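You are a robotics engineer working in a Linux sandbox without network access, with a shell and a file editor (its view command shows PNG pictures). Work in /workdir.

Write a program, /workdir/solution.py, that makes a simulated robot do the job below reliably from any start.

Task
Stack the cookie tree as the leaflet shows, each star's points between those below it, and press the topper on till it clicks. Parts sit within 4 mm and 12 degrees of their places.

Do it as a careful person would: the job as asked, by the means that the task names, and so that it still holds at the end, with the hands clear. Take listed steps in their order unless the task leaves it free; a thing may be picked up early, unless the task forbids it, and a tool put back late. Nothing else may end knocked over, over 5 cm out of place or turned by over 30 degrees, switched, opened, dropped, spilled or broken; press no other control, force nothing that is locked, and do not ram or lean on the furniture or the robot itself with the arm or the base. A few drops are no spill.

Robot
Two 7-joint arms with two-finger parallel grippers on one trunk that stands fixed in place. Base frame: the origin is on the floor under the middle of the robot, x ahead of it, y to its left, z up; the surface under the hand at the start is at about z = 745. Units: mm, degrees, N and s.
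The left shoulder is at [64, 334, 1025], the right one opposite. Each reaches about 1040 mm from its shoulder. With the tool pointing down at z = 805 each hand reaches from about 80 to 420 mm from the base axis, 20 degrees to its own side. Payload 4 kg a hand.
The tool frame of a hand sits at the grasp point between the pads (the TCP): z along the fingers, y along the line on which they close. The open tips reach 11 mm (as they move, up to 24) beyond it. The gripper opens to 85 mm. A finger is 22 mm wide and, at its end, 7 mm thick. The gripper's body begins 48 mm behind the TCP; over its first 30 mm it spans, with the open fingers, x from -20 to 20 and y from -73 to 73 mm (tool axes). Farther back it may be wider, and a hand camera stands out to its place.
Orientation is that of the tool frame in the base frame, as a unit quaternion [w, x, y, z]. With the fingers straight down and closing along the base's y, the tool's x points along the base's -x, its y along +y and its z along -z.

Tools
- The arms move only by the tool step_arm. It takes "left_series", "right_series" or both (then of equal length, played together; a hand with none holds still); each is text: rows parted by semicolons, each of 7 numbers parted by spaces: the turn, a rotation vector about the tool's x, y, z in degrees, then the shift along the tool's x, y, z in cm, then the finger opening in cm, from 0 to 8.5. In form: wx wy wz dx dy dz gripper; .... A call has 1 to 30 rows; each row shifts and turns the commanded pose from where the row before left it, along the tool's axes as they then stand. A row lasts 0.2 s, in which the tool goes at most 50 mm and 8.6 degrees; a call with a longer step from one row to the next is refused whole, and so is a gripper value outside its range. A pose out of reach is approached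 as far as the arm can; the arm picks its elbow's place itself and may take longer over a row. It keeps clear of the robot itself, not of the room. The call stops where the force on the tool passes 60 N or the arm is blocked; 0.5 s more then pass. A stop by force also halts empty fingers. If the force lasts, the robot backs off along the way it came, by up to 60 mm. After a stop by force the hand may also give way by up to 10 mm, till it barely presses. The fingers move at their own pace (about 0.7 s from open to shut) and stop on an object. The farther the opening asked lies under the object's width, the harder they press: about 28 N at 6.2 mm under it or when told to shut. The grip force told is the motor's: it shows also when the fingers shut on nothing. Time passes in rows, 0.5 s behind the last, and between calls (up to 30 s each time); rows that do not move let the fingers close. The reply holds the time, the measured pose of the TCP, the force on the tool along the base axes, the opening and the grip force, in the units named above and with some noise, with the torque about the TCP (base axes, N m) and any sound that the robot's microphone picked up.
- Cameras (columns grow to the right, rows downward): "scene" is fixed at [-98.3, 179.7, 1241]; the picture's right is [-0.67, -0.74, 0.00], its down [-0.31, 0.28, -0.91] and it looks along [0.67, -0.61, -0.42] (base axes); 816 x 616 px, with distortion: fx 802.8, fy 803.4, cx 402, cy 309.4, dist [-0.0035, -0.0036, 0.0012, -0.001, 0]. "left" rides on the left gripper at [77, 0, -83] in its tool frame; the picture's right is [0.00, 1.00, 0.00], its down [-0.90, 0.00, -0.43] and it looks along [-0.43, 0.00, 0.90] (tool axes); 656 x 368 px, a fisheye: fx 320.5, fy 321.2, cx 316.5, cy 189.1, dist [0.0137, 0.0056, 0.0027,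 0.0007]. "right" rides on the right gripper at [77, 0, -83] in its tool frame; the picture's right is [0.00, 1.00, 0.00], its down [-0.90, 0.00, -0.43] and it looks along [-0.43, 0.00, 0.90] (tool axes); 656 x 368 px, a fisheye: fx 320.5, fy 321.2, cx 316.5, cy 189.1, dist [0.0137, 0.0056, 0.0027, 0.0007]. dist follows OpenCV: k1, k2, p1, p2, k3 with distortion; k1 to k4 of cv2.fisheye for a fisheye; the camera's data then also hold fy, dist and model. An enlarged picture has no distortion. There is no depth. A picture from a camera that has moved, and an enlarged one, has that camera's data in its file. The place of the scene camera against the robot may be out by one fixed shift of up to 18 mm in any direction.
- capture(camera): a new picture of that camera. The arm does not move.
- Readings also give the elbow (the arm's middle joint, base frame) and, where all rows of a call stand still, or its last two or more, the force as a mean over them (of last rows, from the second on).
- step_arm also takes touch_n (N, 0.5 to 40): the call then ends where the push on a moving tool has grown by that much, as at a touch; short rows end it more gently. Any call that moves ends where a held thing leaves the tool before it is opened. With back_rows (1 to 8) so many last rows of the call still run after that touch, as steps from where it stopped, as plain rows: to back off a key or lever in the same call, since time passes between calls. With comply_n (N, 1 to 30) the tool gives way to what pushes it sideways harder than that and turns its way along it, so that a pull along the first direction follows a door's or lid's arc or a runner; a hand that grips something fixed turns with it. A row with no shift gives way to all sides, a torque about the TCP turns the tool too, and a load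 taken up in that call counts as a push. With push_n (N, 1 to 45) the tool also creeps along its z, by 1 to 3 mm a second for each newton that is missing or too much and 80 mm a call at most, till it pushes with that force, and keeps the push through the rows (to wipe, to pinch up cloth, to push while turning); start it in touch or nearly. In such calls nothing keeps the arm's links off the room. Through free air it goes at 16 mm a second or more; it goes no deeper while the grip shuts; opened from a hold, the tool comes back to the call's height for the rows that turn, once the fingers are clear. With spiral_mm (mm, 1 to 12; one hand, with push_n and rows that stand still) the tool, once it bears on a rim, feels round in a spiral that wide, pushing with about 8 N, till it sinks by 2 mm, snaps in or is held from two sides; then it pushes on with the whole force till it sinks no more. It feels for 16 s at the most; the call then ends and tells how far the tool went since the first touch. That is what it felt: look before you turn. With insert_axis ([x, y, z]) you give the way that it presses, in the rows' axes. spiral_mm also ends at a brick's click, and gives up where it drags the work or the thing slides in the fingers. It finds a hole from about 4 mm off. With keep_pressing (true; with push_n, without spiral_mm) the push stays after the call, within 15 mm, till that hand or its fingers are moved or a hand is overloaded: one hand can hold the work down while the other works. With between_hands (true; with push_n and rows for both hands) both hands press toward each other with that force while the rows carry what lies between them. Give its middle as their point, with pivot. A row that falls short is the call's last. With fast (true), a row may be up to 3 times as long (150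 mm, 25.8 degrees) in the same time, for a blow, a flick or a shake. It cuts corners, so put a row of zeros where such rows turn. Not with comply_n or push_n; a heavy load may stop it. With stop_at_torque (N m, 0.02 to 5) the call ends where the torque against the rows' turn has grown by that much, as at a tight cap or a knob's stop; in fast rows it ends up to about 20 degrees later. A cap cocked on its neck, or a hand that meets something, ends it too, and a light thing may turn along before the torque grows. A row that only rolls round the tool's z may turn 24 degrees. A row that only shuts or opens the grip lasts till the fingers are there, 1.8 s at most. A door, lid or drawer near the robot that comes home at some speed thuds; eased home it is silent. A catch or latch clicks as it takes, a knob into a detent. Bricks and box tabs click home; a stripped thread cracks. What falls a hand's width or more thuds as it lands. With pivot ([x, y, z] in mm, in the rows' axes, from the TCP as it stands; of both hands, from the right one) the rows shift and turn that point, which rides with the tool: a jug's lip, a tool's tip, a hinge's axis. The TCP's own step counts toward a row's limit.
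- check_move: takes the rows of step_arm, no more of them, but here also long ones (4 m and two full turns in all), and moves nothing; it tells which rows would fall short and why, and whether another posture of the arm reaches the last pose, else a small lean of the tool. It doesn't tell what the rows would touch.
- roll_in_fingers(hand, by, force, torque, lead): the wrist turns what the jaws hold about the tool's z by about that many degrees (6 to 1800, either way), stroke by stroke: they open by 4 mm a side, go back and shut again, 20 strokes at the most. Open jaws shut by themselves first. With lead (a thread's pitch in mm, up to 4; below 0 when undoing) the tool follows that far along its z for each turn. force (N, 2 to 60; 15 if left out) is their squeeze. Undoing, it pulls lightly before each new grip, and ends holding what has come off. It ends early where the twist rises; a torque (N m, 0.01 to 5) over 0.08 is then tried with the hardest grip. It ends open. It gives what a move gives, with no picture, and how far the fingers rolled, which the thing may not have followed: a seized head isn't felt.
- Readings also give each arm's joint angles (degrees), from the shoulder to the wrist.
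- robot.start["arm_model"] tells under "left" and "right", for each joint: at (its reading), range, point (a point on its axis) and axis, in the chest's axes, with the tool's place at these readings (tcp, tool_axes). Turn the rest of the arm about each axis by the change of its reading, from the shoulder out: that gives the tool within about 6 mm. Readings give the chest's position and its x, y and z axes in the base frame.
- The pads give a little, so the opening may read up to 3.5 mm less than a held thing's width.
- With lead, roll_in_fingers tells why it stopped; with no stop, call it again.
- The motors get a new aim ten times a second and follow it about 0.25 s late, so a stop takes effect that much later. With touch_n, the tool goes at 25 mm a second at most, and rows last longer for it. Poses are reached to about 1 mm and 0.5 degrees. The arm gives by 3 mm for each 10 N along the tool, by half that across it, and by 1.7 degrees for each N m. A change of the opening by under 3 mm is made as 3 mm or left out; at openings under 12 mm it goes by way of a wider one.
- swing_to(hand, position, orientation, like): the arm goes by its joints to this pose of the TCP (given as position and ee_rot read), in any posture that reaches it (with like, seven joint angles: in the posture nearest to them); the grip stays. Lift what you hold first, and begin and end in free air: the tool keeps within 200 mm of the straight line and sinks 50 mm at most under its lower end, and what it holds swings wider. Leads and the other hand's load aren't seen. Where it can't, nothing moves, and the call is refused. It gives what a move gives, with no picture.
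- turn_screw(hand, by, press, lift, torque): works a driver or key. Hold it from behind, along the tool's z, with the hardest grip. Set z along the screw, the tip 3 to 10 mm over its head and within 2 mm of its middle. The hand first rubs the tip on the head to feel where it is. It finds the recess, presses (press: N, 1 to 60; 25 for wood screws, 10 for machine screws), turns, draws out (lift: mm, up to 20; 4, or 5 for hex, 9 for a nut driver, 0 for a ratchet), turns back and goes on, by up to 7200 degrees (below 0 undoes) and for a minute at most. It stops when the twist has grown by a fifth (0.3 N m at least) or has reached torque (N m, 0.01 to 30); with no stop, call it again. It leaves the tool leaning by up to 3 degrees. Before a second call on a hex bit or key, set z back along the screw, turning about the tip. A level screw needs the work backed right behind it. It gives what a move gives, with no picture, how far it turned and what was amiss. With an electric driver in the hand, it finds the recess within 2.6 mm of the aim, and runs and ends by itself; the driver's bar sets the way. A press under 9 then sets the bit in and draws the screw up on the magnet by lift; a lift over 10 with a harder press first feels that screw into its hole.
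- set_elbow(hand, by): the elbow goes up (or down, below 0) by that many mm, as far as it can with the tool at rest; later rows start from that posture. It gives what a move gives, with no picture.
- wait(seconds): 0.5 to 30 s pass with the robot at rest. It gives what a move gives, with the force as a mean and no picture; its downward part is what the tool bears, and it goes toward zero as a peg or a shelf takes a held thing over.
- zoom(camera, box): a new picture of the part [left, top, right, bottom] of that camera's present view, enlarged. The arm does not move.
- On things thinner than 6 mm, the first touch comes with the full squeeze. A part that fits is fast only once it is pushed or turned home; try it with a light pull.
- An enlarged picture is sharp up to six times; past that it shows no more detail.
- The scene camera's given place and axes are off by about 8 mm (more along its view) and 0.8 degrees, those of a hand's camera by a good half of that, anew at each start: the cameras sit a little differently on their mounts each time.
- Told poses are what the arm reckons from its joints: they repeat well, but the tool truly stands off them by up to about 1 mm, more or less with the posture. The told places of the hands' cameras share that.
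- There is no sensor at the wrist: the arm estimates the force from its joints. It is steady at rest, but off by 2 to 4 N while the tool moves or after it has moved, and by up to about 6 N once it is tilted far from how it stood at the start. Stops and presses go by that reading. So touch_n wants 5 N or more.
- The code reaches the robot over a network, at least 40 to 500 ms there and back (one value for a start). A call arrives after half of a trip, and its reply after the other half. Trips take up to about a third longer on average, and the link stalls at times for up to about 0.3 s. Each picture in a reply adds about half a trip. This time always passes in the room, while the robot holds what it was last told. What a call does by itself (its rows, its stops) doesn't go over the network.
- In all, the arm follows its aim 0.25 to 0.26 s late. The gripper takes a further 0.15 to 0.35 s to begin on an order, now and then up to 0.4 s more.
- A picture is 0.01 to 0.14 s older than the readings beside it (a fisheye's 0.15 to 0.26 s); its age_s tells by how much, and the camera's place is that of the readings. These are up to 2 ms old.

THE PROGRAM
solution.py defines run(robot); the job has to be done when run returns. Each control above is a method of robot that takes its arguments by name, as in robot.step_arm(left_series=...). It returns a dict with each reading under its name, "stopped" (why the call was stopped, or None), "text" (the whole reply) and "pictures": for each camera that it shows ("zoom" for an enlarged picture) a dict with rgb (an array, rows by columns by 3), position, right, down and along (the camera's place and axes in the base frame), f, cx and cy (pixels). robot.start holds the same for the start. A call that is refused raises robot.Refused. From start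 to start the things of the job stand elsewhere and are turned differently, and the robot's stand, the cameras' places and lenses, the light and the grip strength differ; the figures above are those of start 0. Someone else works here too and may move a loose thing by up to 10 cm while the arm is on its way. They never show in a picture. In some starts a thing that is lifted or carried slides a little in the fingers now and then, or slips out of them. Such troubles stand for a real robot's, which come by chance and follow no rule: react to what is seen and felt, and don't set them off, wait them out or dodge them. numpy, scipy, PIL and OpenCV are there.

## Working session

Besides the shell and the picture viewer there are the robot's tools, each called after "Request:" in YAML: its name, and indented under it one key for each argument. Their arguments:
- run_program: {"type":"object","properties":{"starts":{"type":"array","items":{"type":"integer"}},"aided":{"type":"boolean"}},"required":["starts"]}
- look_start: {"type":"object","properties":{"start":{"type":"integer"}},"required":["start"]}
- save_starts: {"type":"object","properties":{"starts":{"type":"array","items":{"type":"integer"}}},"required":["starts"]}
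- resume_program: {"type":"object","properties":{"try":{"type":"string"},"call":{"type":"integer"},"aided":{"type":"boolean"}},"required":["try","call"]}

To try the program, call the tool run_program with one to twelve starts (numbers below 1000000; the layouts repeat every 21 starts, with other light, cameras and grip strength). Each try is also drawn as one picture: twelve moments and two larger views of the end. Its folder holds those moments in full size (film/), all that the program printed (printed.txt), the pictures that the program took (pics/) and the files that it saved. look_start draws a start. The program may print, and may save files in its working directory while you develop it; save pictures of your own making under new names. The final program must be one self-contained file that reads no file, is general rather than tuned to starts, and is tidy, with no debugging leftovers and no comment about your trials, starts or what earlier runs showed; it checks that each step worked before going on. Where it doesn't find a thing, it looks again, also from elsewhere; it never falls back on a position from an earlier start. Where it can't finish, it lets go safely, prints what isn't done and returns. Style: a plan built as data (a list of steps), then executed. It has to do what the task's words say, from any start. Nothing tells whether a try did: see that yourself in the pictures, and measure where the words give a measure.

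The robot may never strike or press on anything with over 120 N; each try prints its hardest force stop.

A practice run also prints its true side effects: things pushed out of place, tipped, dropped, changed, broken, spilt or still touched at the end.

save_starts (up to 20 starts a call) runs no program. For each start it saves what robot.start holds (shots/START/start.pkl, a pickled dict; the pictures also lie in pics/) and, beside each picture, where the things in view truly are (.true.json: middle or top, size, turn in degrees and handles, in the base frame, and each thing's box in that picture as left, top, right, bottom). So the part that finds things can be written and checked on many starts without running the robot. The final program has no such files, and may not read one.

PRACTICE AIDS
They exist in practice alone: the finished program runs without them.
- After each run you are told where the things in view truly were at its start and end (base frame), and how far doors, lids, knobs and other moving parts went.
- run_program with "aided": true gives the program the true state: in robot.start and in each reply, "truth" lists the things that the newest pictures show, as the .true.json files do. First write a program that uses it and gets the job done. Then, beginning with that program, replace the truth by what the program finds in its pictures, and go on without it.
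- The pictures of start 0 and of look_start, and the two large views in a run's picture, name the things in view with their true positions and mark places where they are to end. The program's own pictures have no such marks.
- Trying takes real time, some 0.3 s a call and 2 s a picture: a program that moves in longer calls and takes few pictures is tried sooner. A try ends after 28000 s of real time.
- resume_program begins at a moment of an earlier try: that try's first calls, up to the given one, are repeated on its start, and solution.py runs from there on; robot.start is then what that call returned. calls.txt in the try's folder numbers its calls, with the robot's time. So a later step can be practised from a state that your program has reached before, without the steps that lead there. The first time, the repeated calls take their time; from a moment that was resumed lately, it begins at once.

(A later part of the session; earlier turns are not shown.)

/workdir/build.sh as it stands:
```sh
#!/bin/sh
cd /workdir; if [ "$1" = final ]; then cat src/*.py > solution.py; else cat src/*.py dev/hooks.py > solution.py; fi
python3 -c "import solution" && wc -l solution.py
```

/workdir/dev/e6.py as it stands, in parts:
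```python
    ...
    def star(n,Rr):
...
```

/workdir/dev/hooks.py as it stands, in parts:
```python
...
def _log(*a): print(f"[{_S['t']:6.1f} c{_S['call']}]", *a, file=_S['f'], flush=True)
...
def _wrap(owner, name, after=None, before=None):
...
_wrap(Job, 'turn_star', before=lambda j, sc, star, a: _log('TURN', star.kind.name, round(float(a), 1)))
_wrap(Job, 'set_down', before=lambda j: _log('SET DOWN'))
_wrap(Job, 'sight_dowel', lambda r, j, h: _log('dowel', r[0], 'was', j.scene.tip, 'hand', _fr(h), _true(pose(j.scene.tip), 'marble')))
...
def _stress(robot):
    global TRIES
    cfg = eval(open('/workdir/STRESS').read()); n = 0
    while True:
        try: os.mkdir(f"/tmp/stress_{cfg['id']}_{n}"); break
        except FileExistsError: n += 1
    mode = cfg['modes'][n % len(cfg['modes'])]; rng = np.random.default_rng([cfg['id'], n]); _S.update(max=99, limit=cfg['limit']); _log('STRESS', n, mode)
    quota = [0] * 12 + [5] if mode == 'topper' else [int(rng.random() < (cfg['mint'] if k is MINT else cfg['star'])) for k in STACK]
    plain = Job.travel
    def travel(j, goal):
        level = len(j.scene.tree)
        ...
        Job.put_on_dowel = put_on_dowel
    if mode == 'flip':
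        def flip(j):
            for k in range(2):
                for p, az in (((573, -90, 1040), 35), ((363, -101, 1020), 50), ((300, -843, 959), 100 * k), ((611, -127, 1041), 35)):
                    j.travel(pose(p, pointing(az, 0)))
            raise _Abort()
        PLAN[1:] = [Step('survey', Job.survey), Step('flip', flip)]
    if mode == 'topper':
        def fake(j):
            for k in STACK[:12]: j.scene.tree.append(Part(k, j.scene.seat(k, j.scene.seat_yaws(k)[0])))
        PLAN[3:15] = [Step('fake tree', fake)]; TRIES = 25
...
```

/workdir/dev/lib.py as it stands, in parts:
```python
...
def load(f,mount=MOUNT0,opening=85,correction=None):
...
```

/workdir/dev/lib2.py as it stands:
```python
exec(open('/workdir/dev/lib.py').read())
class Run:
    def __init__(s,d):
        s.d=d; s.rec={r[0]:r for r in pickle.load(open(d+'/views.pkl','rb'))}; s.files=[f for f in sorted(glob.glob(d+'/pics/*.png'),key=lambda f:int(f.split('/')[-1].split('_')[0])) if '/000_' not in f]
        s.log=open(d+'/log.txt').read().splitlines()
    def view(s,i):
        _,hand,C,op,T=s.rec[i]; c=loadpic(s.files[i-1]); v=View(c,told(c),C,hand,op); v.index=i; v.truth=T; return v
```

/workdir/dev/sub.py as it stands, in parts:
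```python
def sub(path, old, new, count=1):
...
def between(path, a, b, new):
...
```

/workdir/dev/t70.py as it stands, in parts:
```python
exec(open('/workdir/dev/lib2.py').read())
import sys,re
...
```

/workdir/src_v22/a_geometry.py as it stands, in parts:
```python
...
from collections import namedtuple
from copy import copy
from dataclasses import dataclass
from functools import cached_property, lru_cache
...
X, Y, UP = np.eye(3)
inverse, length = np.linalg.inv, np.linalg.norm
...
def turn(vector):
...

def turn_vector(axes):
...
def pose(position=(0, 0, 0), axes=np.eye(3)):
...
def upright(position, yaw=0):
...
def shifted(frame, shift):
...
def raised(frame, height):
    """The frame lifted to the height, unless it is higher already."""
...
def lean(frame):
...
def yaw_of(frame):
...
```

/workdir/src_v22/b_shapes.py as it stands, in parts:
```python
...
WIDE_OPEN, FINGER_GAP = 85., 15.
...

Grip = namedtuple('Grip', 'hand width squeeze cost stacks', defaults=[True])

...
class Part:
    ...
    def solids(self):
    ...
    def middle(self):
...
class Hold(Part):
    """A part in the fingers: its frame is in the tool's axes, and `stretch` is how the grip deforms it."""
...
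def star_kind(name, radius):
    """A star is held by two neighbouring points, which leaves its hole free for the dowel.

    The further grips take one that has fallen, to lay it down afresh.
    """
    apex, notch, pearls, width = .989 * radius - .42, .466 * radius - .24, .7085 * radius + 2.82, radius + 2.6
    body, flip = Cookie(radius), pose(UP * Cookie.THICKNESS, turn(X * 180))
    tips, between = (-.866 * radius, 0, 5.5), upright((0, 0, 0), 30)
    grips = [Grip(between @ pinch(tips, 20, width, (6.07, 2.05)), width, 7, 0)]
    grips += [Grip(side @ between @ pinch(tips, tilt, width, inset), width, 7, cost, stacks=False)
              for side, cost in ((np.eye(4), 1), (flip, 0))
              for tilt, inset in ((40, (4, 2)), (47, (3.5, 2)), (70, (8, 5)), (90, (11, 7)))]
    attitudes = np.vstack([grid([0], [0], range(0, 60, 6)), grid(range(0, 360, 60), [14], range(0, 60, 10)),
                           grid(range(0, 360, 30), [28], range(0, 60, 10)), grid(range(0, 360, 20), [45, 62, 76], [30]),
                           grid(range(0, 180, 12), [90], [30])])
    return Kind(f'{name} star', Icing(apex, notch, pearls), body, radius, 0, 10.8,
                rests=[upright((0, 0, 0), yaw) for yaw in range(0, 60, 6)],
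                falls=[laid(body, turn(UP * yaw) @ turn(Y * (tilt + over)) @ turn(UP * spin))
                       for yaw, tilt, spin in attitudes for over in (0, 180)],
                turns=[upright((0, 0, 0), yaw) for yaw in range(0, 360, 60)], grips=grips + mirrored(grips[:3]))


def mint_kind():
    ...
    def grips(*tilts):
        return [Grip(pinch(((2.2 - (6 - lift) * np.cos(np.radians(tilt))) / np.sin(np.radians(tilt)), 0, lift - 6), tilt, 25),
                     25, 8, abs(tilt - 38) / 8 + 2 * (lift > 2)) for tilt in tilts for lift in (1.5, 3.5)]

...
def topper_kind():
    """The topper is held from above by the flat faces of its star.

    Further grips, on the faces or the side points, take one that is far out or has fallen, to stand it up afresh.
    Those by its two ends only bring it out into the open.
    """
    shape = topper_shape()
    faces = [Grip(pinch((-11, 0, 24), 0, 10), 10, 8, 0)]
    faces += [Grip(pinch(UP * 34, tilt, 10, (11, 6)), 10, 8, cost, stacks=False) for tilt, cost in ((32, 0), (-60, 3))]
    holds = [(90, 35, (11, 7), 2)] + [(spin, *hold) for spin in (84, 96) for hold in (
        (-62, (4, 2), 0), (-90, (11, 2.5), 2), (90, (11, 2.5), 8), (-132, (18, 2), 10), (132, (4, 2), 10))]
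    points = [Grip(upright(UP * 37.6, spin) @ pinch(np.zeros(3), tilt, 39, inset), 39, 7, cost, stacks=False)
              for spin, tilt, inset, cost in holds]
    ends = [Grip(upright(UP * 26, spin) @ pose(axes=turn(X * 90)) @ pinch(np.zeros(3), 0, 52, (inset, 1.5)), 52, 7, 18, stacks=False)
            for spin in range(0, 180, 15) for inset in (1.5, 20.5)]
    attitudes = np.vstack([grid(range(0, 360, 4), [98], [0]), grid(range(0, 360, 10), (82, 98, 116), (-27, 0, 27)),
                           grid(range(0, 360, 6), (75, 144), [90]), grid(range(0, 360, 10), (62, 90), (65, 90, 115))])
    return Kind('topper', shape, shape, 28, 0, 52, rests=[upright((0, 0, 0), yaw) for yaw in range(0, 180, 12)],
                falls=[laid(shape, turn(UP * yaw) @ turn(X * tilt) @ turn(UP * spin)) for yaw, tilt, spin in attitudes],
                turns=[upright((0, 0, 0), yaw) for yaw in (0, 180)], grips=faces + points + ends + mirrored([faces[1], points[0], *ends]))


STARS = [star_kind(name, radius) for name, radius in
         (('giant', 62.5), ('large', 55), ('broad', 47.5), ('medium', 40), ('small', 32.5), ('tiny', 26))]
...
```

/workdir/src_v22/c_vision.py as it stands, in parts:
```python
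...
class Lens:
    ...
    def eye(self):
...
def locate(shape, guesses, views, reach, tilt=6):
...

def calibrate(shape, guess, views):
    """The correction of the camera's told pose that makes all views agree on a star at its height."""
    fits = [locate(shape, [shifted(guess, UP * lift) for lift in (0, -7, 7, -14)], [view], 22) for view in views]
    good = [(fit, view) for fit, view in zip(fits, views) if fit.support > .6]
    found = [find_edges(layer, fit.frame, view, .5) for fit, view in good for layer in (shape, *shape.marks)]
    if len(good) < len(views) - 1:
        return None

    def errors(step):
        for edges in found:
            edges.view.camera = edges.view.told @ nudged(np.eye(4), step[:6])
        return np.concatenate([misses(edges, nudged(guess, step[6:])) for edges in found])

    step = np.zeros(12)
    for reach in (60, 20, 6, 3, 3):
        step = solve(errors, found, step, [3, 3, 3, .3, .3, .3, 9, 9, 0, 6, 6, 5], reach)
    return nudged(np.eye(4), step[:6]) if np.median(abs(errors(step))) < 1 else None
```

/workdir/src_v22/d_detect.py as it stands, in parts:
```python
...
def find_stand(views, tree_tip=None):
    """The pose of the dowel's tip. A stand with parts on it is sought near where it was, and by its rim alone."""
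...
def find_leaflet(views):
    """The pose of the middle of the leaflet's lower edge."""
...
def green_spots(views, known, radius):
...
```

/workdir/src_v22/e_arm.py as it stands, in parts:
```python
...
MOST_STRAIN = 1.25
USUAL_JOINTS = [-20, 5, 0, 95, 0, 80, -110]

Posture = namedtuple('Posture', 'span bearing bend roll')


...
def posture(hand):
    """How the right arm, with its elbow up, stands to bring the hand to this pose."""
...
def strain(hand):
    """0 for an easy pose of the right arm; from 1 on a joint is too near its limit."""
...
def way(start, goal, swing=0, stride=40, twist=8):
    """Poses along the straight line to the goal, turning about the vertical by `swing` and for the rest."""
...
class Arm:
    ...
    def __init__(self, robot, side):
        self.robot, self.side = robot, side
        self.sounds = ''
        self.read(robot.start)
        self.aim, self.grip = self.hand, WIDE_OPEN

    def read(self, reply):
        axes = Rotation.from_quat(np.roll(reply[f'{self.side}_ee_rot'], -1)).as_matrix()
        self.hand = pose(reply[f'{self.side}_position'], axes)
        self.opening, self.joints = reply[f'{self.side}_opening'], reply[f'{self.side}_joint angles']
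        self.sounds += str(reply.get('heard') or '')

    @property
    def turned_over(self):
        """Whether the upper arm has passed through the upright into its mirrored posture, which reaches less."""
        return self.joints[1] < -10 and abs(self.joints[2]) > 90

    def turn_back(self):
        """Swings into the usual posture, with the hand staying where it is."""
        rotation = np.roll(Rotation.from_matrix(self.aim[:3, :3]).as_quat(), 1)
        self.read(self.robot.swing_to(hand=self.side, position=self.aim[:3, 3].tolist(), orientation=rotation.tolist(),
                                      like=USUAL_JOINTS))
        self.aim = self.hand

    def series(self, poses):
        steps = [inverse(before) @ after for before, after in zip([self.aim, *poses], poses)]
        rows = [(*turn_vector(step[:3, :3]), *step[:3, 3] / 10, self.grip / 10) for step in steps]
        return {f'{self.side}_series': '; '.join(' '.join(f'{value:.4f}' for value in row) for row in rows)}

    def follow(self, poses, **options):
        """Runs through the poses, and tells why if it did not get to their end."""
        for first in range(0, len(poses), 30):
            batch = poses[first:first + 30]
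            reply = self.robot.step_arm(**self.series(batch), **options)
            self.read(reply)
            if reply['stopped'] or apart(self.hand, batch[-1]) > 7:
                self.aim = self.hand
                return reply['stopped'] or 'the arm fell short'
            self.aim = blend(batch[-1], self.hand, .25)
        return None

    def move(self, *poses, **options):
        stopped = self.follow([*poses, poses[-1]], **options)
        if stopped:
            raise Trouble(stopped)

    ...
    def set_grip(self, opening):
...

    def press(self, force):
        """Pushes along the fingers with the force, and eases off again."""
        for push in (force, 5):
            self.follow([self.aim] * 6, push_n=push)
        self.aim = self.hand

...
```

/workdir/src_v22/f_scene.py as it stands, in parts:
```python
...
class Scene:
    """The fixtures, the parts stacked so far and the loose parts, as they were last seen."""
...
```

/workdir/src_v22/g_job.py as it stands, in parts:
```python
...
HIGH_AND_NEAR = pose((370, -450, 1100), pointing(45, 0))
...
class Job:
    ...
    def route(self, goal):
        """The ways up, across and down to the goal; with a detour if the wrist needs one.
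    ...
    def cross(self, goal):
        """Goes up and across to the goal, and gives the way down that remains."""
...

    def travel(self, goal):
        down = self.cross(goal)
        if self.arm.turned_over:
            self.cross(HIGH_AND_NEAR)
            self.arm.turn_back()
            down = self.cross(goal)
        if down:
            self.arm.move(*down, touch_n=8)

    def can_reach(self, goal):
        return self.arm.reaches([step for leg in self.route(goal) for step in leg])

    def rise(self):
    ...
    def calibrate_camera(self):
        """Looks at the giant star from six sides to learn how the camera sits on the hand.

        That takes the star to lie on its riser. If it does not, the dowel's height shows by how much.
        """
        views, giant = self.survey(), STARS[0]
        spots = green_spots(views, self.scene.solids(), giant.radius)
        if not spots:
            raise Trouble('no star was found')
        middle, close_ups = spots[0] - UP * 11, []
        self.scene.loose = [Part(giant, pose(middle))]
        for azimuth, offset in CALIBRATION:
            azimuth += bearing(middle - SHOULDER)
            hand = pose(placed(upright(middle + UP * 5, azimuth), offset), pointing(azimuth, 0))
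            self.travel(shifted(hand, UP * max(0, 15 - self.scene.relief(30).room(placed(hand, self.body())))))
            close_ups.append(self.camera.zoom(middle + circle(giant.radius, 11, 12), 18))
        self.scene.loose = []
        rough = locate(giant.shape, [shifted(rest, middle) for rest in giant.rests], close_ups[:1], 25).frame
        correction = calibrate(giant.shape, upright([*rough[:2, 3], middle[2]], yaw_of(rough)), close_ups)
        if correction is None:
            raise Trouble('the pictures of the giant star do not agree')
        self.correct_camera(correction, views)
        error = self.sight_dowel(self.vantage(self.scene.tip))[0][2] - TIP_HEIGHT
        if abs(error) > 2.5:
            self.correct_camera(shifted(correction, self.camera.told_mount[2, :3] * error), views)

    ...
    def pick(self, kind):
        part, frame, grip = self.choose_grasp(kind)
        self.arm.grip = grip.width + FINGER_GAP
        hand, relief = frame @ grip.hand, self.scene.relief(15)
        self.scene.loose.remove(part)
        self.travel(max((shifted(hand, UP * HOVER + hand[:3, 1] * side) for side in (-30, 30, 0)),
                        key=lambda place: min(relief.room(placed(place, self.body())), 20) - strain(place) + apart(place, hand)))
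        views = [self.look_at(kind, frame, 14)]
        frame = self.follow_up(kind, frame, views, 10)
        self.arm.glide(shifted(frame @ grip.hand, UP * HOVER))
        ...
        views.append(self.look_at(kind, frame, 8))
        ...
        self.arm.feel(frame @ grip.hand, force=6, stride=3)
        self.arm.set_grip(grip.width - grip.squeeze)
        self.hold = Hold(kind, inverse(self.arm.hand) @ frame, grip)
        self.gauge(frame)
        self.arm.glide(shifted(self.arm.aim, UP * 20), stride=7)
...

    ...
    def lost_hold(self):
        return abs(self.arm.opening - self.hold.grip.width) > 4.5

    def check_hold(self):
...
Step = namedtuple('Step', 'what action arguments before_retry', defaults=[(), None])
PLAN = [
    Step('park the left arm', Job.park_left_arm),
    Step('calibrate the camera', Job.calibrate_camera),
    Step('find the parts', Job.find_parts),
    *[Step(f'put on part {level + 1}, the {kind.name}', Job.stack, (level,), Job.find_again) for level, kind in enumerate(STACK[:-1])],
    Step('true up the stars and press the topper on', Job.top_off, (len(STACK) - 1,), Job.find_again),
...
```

```bash
cd /workdir && cat dev/sub.py && python3 - <<'E'
exec(open('/workdir/dev/sub.py').read())
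# --- calibration over a wider range of heights
sub(C, '''def calibrate(shape, guess, views):
    """The correction of the camera's told pose that makes all views agree on a star at its height."""
    fits = [locate(shape, [shifted(guess, UP * lift) for lift in (0, -7, 7, -14)], [view], 22) for view in views]
''', '''def calibrate(star, middle, views):
    """The correction of the camera's told pose that makes all views agree on a star near `middle`, at that height."""
    shape, lifts = star.shape, np.outer(sorted(range(-30, 31, 6), key=abs), UP)
    rough = locate(shape, [shifted(rest, middle + lift) for lift in lifts for rest in star.rests], views[:1], 28).frame
    guess = upright([*rough[:2, 3], middle[2]], yaw_of(rough))
    fits = [locate(shape, [shifted(guess, lift) for lift in lifts], [view], 28) for view in views]
''')
sub(G, '''        rough = locate(giant.shape, [shifted(rest, middle) for rest in giant.rests], close_ups[:1], 25).frame
        correction = calibrate(giant.shape, upright([*rough[:2, 3], middle[2]], yaw_of(rough)), close_ups)
''', '''        correction = calibrate(giant, middle, close_ups)
''')
# --- grip by force
sub(B, "Grip = namedtuple('Grip', 'hand width squeeze cost stacks', defaults=[True])", "GENTLE, FIRM = 14., 60.\n\nGrip = namedtuple('Grip', 'hand width force cost stacks', defaults=[True])")
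sub(B, "width, (6.07, 2.05)), width, 7, 0)]", "width, (6.07, 2.05)), width, GENTLE, 0)]")
sub(B, "width, inset), width, 7, cost, stacks=False)", "width, inset), width, GENTLE, cost, stacks=False)")
sub(B, "25, 8, abs(tilt - 38)", "25, FIRM, abs(tilt - 38)")
sub(B, "0, 10), 10, 8, 0)]", "0, 10), 10, FIRM, 0)]")
sub(B, "(11, 6)), 10, 8, cost,", "(11, 6)), 10, FIRM, cost,")
sub(B, "inset), 39, 7, cost,", "inset), 39, FIRM, cost,")
sub(B, "(inset, 1.5)), 52, 7, 18,", "(inset, 1.5)), 52, FIRM, 18,")
sub(E, '''        self.aim, self.grip = self.hand, WIDE_OPEN
''', '''        self.aim, self.grip = self.hand, WIDE_OPEN
        self.firmness, self.stuck = 4.5, False
''')
sub(E, '''        self.opening, self.joints = reply[f'{self.side}_opening'], reply[f'{self.side}_joint angles']
''', '''        self.opening, self.force, self.joints = (reply[f'{self.side}_{name}'] for name in ('opening', 'grip_force', 'joint angles'))
''')
sub(E, '''    def press(self, force):
''', '''    def clasp(self, grip):
        """Shuts the fingers only as far under the width as the force takes, and learns their force per mm."""
        squeeze = np.clip(1 + grip.force / self.firmness, 3.5, MOST_SQUEEZE)
        self.set_grip(grip.width - squeeze)
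        if self.force > SLACK and squeeze < MOST_SQUEEZE:
            self.firmness = self.force / max(self.opening - self.grip, 1)
            if self.force < .75 * grip.force:
                self.set_grip(self.grip - 3.2)

    def press(self, force):
''')
sub(E, "USUAL_JOINTS = [-20, 5, 0, 95, 0, 80, -110]\n", "USUAL_JOINTS = [-20, 5, 0, 95, 0, 80, -110]\nMOST_SQUEEZE, SLACK = 8., 2.5\nFELL_SHORT = 'the arm fell short'\n")
sub(G, '''        self.arm.set_grip(grip.width - grip.squeeze)
        self.hold = Hold(kind, inverse(self.arm.hand) @ frame, grip)
        self.gauge''', '''        self.arm.clasp(grip)
        self.hold = Hold(kind, inverse(self.arm.hand) @ frame, grip)
        self.gauge''')
sub(G, "                self.arm.set_grip(grip.width - grip.squeeze)\n", "                self.arm.clasp(grip)\n")
sub(G, "        return abs(self.arm.opening - self.hold.grip.width) > 4.5\n", "        return self.arm.force < SLACK or abs(self.arm.opening - self.hold.grip.width) > 4.5\n")
# --- mirrored postures
between(E, "    @property\n    def turned_over(self):", "    def series(self, poses):", '''    @property
    def astray(self):
        """Whether the arm is stuck, or its shoulder or wrist has got into the mirrored posture, which reaches less."""
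        return self.stuck or self.joints[5] < 0 or self.joints[1] < -10 and abs(self.joints[2]) > 90

    def swing(self, goal):
        """Goes to the goal by the joints, to stand there in the usual posture."""
        rotation = np.roll(Rotation.from_matrix(goal[:3, :3]).as_quat(), 1)
        self.read(self.robot.swing_to(hand=self.side, position=goal[:3, 3].tolist(), orientation=rotation.tolist(),
                                      like=USUAL_JOINTS))
        self.aim, self.stuck = self.hand, False

''')
sub(E, "return reply['stopped'] or 'the arm fell short'", "return reply['stopped'] or FELL_SHORT")
sub(E, '''        stopped = self.follow([*poses, poses[-1]], **options)
''', '''        stopped = self.follow([*poses, poses[-1]], **options)
        self.stuck = stopped == FELL_SHORT
''')
between(G, "    def travel(self, goal):", "    def can_reach(self, goal):", '''    def unwind(self):
        """Takes the hand as high above the table as it gets, and there swings the arm into its usual posture."""
        up, across, _ = self.route(HIGH_AND_NEAR)
        if self.arm.follow(up + across):
            self.arm.follow(way(self.arm.aim, raised(self.arm.aim, HIGH_AND_NEAR[2, 3])))
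        self.arm.swing(HIGH_AND_NEAR)

    def travel(self, goal):
        if self.arm.astray:
            self.unwind()
        down = self.cross(goal)
        if self.arm.astray:
            self.unwind()
            down = self.cross(goal)
        if down:
            self.arm.move(*down, touch_n=8)

''')
E
./build.sh; grep -n 'def clasp' -A10 src/e_arm.py; grep -n 'def astray' -B2 -A14 src/e_arm.py; cat dev/lib.py
```

```text
def sub(path, old, new, count=1):
    s=open(path).read()
    assert s.count(old)>=1, (path, old)
    if count==1: assert s.count(old)==1, (path, old, s.count(old))
    open(path,'w').write(s.replace(old,new))
def between(path, a, b, new):
    s=open(path).read(); i=s.index(a); j=s.index(b,i) if b else len(s)
    open(path,'w').write(s[:i]+new+s[j:])
A,B,C,D,E,F,G=[f'/workdir/src/{n}.py' for n in 'a_geometry b_shapes c_vision d_detect e_arm f_scene g_job'.split()]
H='/workdir/dev/hooks.py'
1981 solution.py
131:    def clasp(self, grip):
132-        """Shuts the fingers only as far under the width as the force takes, and learns their force per mm."""
133-        squeeze = np.clip(1 + grip.force / self.firmness, 3.5, MOST_SQUEEZE)
134-        self.set_grip(grip.width - squeeze)
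135-        if self.force > SLACK and squeeze < MOST_SQUEEZE:
136-            self.firmness = self.force / max(self.opening - self.grip, 1)
137-            if self.force < .75 * grip.force:
138-                self.set_grip(self.grip - 3.2)
139-
140-    def press(self, force):
141-        """Pushes along the fingers with the force, and eases off again."""
79-
80-    @property
81:    def astray(self):
82-        """Whether the arm is stuck, or its shoulder or wrist has got into the mirrored posture, which reaches less."""
83-        return self.stuck or self.joints[5] < 0 or self.joints[1] < -10 and abs(self.joints[2]) > 90
84-
85-    def swing(self, goal):
86-        """Goes to the goal by the joints, to stand there in the usual posture."""
87-        rotation = np.roll(Rotation.from_matrix(goal[:3, :3]).as_quat(), 1)
88-        self.read(self.robot.swing_to(hand=self.side, position=goal[:3, 3].tolist(), orientation=rotation.tolist(),
89-                                      like=USUAL_JOINTS))
90-        self.aim, self.stuck = self.hand, False
91-
92-    def series(self, poses):
93-        steps = [inverse(before) @ after for before, after in zip([self.aim, *poses], poses)]
94-        rows = [(*turn_vector(step[:3, :3]), *step[:3, 3] / 10, self.grip / 10) for step in steps]
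95-        return {f'{self.side}_series': '; '.join(' '.join(f'{value:.4f}' for value in row) for row in rows)}
import sys,json,pickle,glob,os,time
sys.path.insert(0,'/workdir/dev')
for _f in sorted(glob.glob('/workdir/src/*.py')): exec(compile(open(_f).read(),_f,'exec'))
from sheet import sheet
np.set_printoptions(precision=2,suppress=True,linewidth=200)
_a=np.arcsin(.43)
MOUNT0=pose([77,0,-84.1],np.array([[0,1,0],[-np.cos(_a),0,-np.sin(_a)],[-np.sin(_a),0,np.cos(_a)]]).T)
def loadpic(f):
    c=json.load(open(f[:-4]+'.json')); c['rgb']=cv2.imread(f)[...,::-1].copy(); return c
def told(c):
    u,_,v=np.linalg.svd(np.column_stack([c['right'],c['down'],c['along']])); return pose(c['position'],u@v)
def load(f,mount=MOUNT0,opening=85,correction=None):
    c=loadpic(f); hand=told(c)@inverse(MOUNT0)
    v=View(c,told(c),inverse(MOUNT0)@mount if correction is None else correction,hand,opening); v.file=f; return v
def records(run):
    rec=pickle.load(open(run+'/rec.pkl','rb')); fs=[f for f in sorted(glob.glob(run+'/pics/*.png')) if '/000_' not in f]
    return [(t,r,f) for (t,r),f in zip(rec,fs)]
def draw(view,items,k=1):
    im=cv2.resize(view.colour[...,::-1].astype(np.uint8),None,fx=k,fy=k,interpolation=cv2.INTER_CUBIC)
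    for it in items:
        shape,frame=it[:2]; col=it[2] if len(it)>2 else (255,255,0)
        if frame is None: continue
        _,px,n=visible_outline(shape,frame,view)
        for p in px: cv2.circle(im,tuple(np.round(((p+.5)*k-.5)*16).astype(int)),14,col,-1,cv2.LINE_AA,4)
    return im
```

```bash
cd /workdir && python3 - <<'E'
exec(open('/workdir/dev/sub.py').read())
sub(E, '''        """Goes to the goal by the joints, to stand there in the usual posture."""
        rotation = np.roll(Rotation.from_matrix(goal[:3, :3]).as_quat(), 1)
        self.read(self.robot.swing_to(hand=self.side, position=goal[:3, 3].tolist(), orientation=rotation.tolist(),
                                      like=USUAL_JOINTS))
''', '''        """Goes to the goal by the joints, if there is a way, to stand there in the usual posture."""
        rotation = np.roll(Rotation.from_matrix(goal[:3, :3]).as_quat(), 1)
        with suppress(self.robot.Refused):
            self.read(self.robot.swing_to(hand=self.side, position=goal[:3, 3].tolist(), orientation=rotation.tolist(),
                                          like=USUAL_JOINTS))
''')
sub(A, "from copy import copy\n", "from contextlib import suppress\nfrom copy import copy\n")
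E
cat > dev/t73.py <<'E'
exec(open('/workdir/dev/lib2.py').read())
st=pickle.load(open('shots/0/start.pkl','rb')); M=st['arm_model']['right']
print(M.keys() if isinstance(M,dict) else type(M)); print(str(M)[:900])
E
python3 dev/t73.py
cat > dev/t74.py <<'E'
exec(open('/workdir/dev/lib2.py').read())
import re
for d in sys.argv[1:]:
    R=Run('runs/'+d); 
    sets=[]
    for i,l in enumerate(R.log):
        if '] calibration' in l:
            ids=[int(re.search(r'Icing \[(\d+)\]',x).group(1)) for x in R.log[i-6:i] if 'Icing [' in x]
            if len(ids)==6: sets.append((ids,l[l.index('calibration'):]))
    for ids,old in sets:
        views=[R.view(i) for i in ids]
        sv=[R.view(i) for i in range(ids[0]-(6 if ids[0]==7 else 8),ids[0])]
        sc=Scene(); sc.tip=find_stand(sv).frame[:3,3]; sc.leaflet=find_leaflet(sv).frame
        middle=green_spots(sv,sc.solids(),62.5)[0]-UP*11
        t=time.time(); c=calibrate(STARS[0],middle,views)
        print(d,ids[0],None if c is None else (c[:3,3].round(1),turn_vector(c[:3,:3]).round(1)),f'{time.time()-t:.1f}s |',old[12:90],flush=True)
E
python3 dev/t74.py 031_start149 026_start107 025_start46 029_start128 031_start152 031_start161 030_start163 2>&1 | cut -c1-200
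```

```text
dict_keys(['at', 'range', 'point', 'axis', 'slides', 'tcp', 'tool_axes'])
{'at': [-0.14, 3.55, 28.85, 96.16, -1.68, 80.77, -150.91], 'range': [[-175.0, 175.0], [-126.0, 126.0], [-175.0, 175.0], [2.0, 145.0], [-175.0, 175.0], [-117.0, 117.0], [-175.0, 175.0]], 'point': [[60.0, -330.0, -128.4], [60.0, -335.4, 0.0], [73.0, -341.8, 210.0], [89.1, -336.2, 419.8], [271.7, -431.1, 386.0], [363.0, -482.0, 368.9], [362.9, -481.9, 201.5]], 'axis': [[0.0, 0.0, 1.0], [0.0025, 1.0, 0.0], [-0.0619, 0.0002, -0.9981], [0.4838, 0.8747, -0.0299], [-0.8613, 0.4819, 0.1611], [0.4881, 0.8728, -0.001], [0.0012, 0.0005, 1.0]], 'slides': [False, False, False, False, False, False, False], 'tcp': [362.8, -482.0, 59.4], 'tool_axes': [[-1.0, 0.0022, 0.0012], [0.0022, 1.0, -0.0005], [-0.0012, -0.0005, -1.0]]}
031_start149 7 (array([-3.9,  0.4, 22.1]), array([-0. ,  0.4, -0. ])) 3.3s | None
031_start149 21 (array([-3. ,  0.6, 22.3]), array([-0. ,  0.1, -0.1])) 3.3s | None
031_start149 35 (array([-3.7,  1.1, 22.1]), array([0.2, 0.3, 0.1])) 3.0s | None
031_start149 49 (array([-2.9,  1.1, 21.9]), array([0.2, 0.1, 0.2])) 3.1s | None
031_start149 63 (array([-2.9,  0.1, 21.9]), array([-0.1,  0. , -0.1])) 3.4s | None
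031_start149 77 (array([-3.3,  0.6, 22.1]), array([ 0.1,  0.2, -0. ])) 3.1s | None
031_start149 91 (array([-3.1,  0.8, 22. ]), array([ 0.1,  0.1, -0.1])) 3.3s | (array([-2.9,  1.2, 21.8]), array([ 0.2,  0.1, -0.3]))
026_start107 7 (array([-1. ,  5.1, -8.8]), array([ 0.2,  0.9, -0.4])) 3.1s | None
026_start107 19 (array([-1.2,  4.3, -9.3]), array([-0.1,  0.9, -0.2])) 3.6s | None
026_start107 31 (array([ 0.3,  4.9, -9. ]), array([ 0.1,  0.6, -0.4])) 3.4s | (array([-0. ,  4.5, -8.8]), array([ 0. ,  0.6, -0.5]))
025_start46 7 (array([  3.2,   4.8, -13.9]), array([0.4, 0.5, 0.2])) 3.4s | (array([  4.7,   5.1, -12.8]), array([ 0.5, -0.1,  0.5]))
029_start128 7 (array([ 1. , -2.1, 13. ]), array([ 0.7, -0.1, -0.3])) 3.1s | (array([ 1., -2., 13.]), array([ 0.7, -0.1, -0.3]))
031_start152 7 (array([ 1.8, -1.4, -4.9]), array([-0.2,  0.2,  0.6])) 3.1s | (array([ 1.8, -1.4, -4.9]), array([-0.2,  0.2,  0.6]))
031_start161 7 (array([-2.4,  3.2, -6.8]), array([0.4, 0.2, 0.2])) 3.4s | (array([-2.4,  3.2, -6.8]), array([0.4, 0.2, 0.2]))
030_start163 7 (array([-6.1, -3.9, -0.6]), array([-0.3,  0.2, -0.6])) 3.4s | (array([-6.1, -3.9, -0.6]), array([-0.3,  0.2, -0.6]))
```

```bash
cd /workdir && grep -m8 'locate Icing' runs/025_start46/log.txt | cut -c1-150; cat > dev/t75.py <<'E'
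exec(open('/workdir/dev/lib2.py').read())
R=Run('runs/025_start46'); views=[R.view(i) for i in range(7,13)]; sv=[R.view(i) for i in range(1,7)]
sc=Scene(); sc.tip=find_stand(sv).frame[:3,3]; sc.leaflet=find_leaflet(sv).frame
middle=green_spots(sv,sc.solids(),62.5)[0]-UP*11
_l=locate
def locate(*a,**k):
    f=_l(*a,**k); print(round(f.support,2),f.frame[:3,3],round(yaw_of(f.frame),1),round(lean(f.frame),1)); return f
c=calibrate(STARS[0],middle,views)
st=pickle.load(open('shots/0/start.pkl','rb')); M=st['arm_model']['right']
def FK(q):
    T=np.eye(4)
    for a,q0,p,ax in zip(q,M['at'],M['point'],M['axis']):
        Rm=turn(np.array(ax)*(a-q0)); T=T@pose(np.array(p)-Rm@p,Rm)
    H=T@pose(M['tcp'],np.array(M['tool_axes']).T); return shifted(H,[0,0,1024.7])
for q in ([24,70,119,87,112,-117,-176],[-71,69,20,80,106,-97,-26],[32,66,22,7,0,101,-117]):
    H=FK(q); print(H[:3,3],turn_vector(H[:3,:3]),yaw_of(H),lean(H),posture(H),strain(H))
E
python3 dev/t75.py
```

```text
[  54.3 c28]   locate Icing [7] [0.09, 0.68, 0.16, 0.19] [ 574.4 -244.9  759.8] y29.3 l4.8
[  54.3 c28]   locate Icing [7] [0.83] [ 577. -241.  750.] y29.9 l1.9
[  54.3 c28]   locate Icing [8] [0.84] [ 576.4 -240.6  749.9] y29.8 l1.2
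[  54.3 c28]   locate Icing [9] [0.62] [ 576.8 -247.4  757.3] y29.7 l4.0
[  54.3 c28]   locate Icing [10] [0.55] [ 574.2 -242.   755.8] y30.0 l5.3
[  54.3 c28]   locate Icing [11] [0.61] [ 574.3 -236.2  752.8] y29.1 l5.1
[  54.3 c28]   locate Icing [12] [0.68] [ 569.8 -235.1  756.7] y30.1 l4.8
[  68.1 c37]   locate Icing [15, 16] [0.07, 0.89, 0.26, 0.14] [ 571.5 -238.6  759.3] y29.3 l0.7
0.92 [ 578.08 -240.01  746.88] 29.9 0.3
0.92 [ 578.07 -240.01  746.88] 29.9 0.3
0.88 [ 577.89 -240.4   747.68] 29.8 0.3
0.82 [ 577.58 -240.05  746.04] 29.8 0.4
0.92 [ 577.31 -240.1   746.22] 29.9 0.2
0.92 [ 572.65 -233.91  746.15] 29.8 0.3
0.9 [ 566.52 -238.55  746.33] 29.8 0.4
[ 507.71 -457.27  997.39] [ 146.32 -102.47    0.73] -250.01703161742054 178.55867760295135 Posture(span=np.float64(543.0939452367413), bearing=np.float64(-14.313158694718934), bend=np.float64(70.84821560686305), roll=np.float64(-56.19689515587079)) 0
[ 390.33 -738.64  812.36] [-130.51  -33.8   -90.65] -150.3456504122689 110.19578277602706 Posture(span=np.float64(564.4035165066402), bearing=np.float64(-81.836894553455), bend=np.float64(83.79298225078897), roll=np.float64(149.41917634783528)) 0.3363991552798313
[727.59 -59.34 997.56] [-121.63  128.14  -33.33] 89.05571780137277 158.6298167445729 Posture(span=np.float64(736.4301235882189), bearing=np.float64(31.192054245134017), bend=np.float64(104.70339908410543), roll=np.float64(-117.53655429021649)) 1.3736562228503628
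```

```bash
cd /workdir && python3 - <<'E'
exec(open('/workdir/dev/sub.py').read())
sub(H, "    if mode == 'topper':\n        def fake", """    if mode in ('cross', 'stuck'):
        def odd(j):
            if mode == 'cross':
                j.travel(pose((727, -62, 860), turn([-121.63, 128.14, -33.33]))); j.rise(); _log('NOW CROSS')
                j.travel(pose((390, -738, 850), turn([-130.51, -33.8, -90.65]))); j.rise()
            else:
                g = pose((507.7, -457.3, 997.4), turn([146.32, -102.47, .73])); j.travel(shifted(g, UP * 60))
                j.arm.read(j.arm.robot.swing_to(hand='right', position=g[:3, 3].tolist(), orientation=np.roll(Rotation.from_matrix(g[:3, :3]).as_quat(), 1).tolist(), like=[24, 70, 119, 87, 112, -116, -174])); j.arm.aim = j.arm.hand; _log('NOW STUCK')
        PLAN[1:1] = [Step('survey', Job.survey), Step('odd', odd)]
    if mode == 'topper':
        def fake""")
sub(H, "_wrap(Job, 'set_down',", "_wrap(Job, 'unwind', before=lambda j: _log('UNWIND'))\n_wrap(Arm, 'clasp', lambda r, a, g: _log('CLASP', g.width, a.grip, a.opening, a.force, round(a.firmness, 1)))\n_wrap(Job, 'set_down',")
open('/workdir/STRESS','w').write("dict(id=7, modes=['cross','stuck'], topper=0, star=0, mint=0, limit=620)")
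E
./build.sh
```

```text
1994 solution.py
```

Request:
run_program:
  starts: [152,158]
  aided: true

```text
start 152: the program ran to its end; ended at 435 s after 232 calls; force stops 0; side effects: none; picture: runs/033_start152/film.png
truly, at the start (base frame, mm): marble cookie stand middle [623.0, -434.0, 832.0], turned -91.0 degrees; giant star cookie middle [532.0, -173.0, 766.0], turned -101.0 degrees; ring mint middle [375.0, -451.0, 751.0], turned 179.0 degrees; large star cookie middle [558.0, -686.0, 766.0], turned -77.0 degrees; ring mint middle [515.0, -490.0, 751.0], turned -6.0 degrees; broad star cookie middle [641.0, -250.0, 766.0], turned -75.0 degrees; ring mint middle [509.0, -29.0, 758.0], turned -17.0 degrees; medium star cookie middle [680.0, -631.0, 766.0], turned -51.0 degrees; ring mint middle [555.0, -565.0, 761.0], turned -149.0 degrees; small star cookie middle [656.0, -135.0, 766.0], turned -49.0 degrees; ring mint middle [754.0, -861.0, 751.0], turned -118.0 degrees; tiny star cookie middle [673.0, -746.0, 766.0], turned -25.0 degrees; ring mint middle [442.0, -831.0, 751.0], turned -110.0 degrees; gold sugar topper middle [518.0, -796.0, 781.0], turned -90.0 degrees; pale cooling board middle [585.0, -188.0, 753.0], turned -101.0 degrees; dark cooling board middle [613.0, -681.0, 753.0], turned -90.0 degrees
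truly, at the end (base frame, mm): marble cookie stand middle [623.0, -434.0, 832.0], turned -91.0 degrees; giant star cookie middle [624.0, -433.0, 772.0], turned -150.0 degrees; ring mint middle [375.0, -451.0, 751.0], turned 179.0 degrees; large star cookie middle [380.0, -701.0, 750.0], turned 150.0 degrees; ring mint middle [515.0, -490.0, 751.0], turned -6.0 degrees; broad star cookie middle [641.0, -250.0, 766.0], turned -75.0 degrees; ring mint middle [509.0, -29.0, 758.0], turned -18.0 degrees; medium star cookie middle [680.0, -631.0, 766.0], turned -51.0 degrees; ring mint middle [555.0, -565.0, 761.0], turned -149.0 degrees; small star cookie middle [656.0, -135.0, 766.0], turned -49.0 degrees; ring mint middle [754.0, -861.0, 751.0], turned -118.0 degrees; tiny star cookie middle [673.0, -746.0, 766.0], turned -25.0 degrees; ring mint middle [624.0, -435.0, 784.0], turned -91.0 degrees; gold sugar topper middle [518.0, -796.0, 781.0], turned -90.0 degrees; dark cooling board middle [613.0, -681.0, 753.0], turned -90.0 degrees
put on part 3, the large star: the large star cannot go on the dowel as it is held

start 158: the program ran to its end; ended at 429 s after 204 calls; force stops 0; side effects: st star1 is still touched; picture: runs/033_start158/film.png
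truly, at the start (base frame, mm): marble cookie stand middle [579.0, -421.0, 832.0], turned -86.0 degrees; giant star cookie middle [572.0, -190.0, 766.0], turned -90.0 degrees; ring mint middle [425.0, -314.0, 751.0], turned 127.0 degrees; large star cookie middle [563.0, -671.0, 766.0], turned -81.0 degrees; ring mint middle [735.0, -429.0, 751.0], turned -26.0 degrees; broad star cookie middle [694.0, -245.0, 766.0], turned -64.0 degrees; ring mint middle [499.0, -14.0, 751.0], turned 38.0 degrees; medium star cookie middle [688.0, -624.0, 766.0], turned -55.0 degrees; ring mint middle [542.0, -864.0, 751.0], turned -119.0 degrees; small star cookie middle [687.0, -130.0, 766.0], turned -38.0 degrees; ring mint middle [342.0, -452.0, 751.0], turned 69.0 degrees; tiny star cookie middle [674.0, -738.0, 766.0], turned -29.0 degrees; ring mint middle [812.0, -731.0, 751.0], turned 111.0 degrees; gold sugar topper middle [516.0, -778.0, 781.0], turned -94.0 degrees; dark cooling board middle [618.0, -669.0, 753.0], turned -94.0 degrees; pale cooling board middle [627.0, -195.0, 753.0], turned -90.0 degrees
truly, at the end (base frame, mm): marble cookie stand middle [579.0, -421.0, 832.0], turned -86.0 degrees; giant star cookie middle [578.0, -421.0, 772.0], turned -150.0 degrees; ring mint middle [425.0, -314.0, 751.0], turned 127.0 degrees; large star cookie middle [561.0, -389.0, 983.0], turned -61.0 degrees; ring mint middle [735.0, -429.0, 751.0], turned -26.0 degrees; broad star cookie middle [694.0, -245.0, 766.0], turned -64.0 degrees; ring mint middle [499.0, -14.0, 751.0], turned 38.0 degrees; medium star cookie middle [688.0, -624.0, 766.0], turned -55.0 degrees; ring mint middle [579.0, -421.0, 784.0], turned -31.0 degrees; small star cookie middle [687.0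, -130.0, 766.0], turned -38.0 degrees; ring mint middle [342.0, -452.0, 751.0], turned 69.0 degrees; tiny star cookie middle [674.0, -738.0, 766.0], turned -29.0 degrees; ring mint middle [812.0, -731.0, 751.0], turned 111.0 degrees; gold sugar topper middle [516.0, -778.0, 781.0], turned -94.0 degrees; pale cooling board middle [627.0, -195.0, 753.0], turned -90.0 degrees; dark cooling board middle [618.0, -669.0, 753.0], turned -94.0 degrees
```

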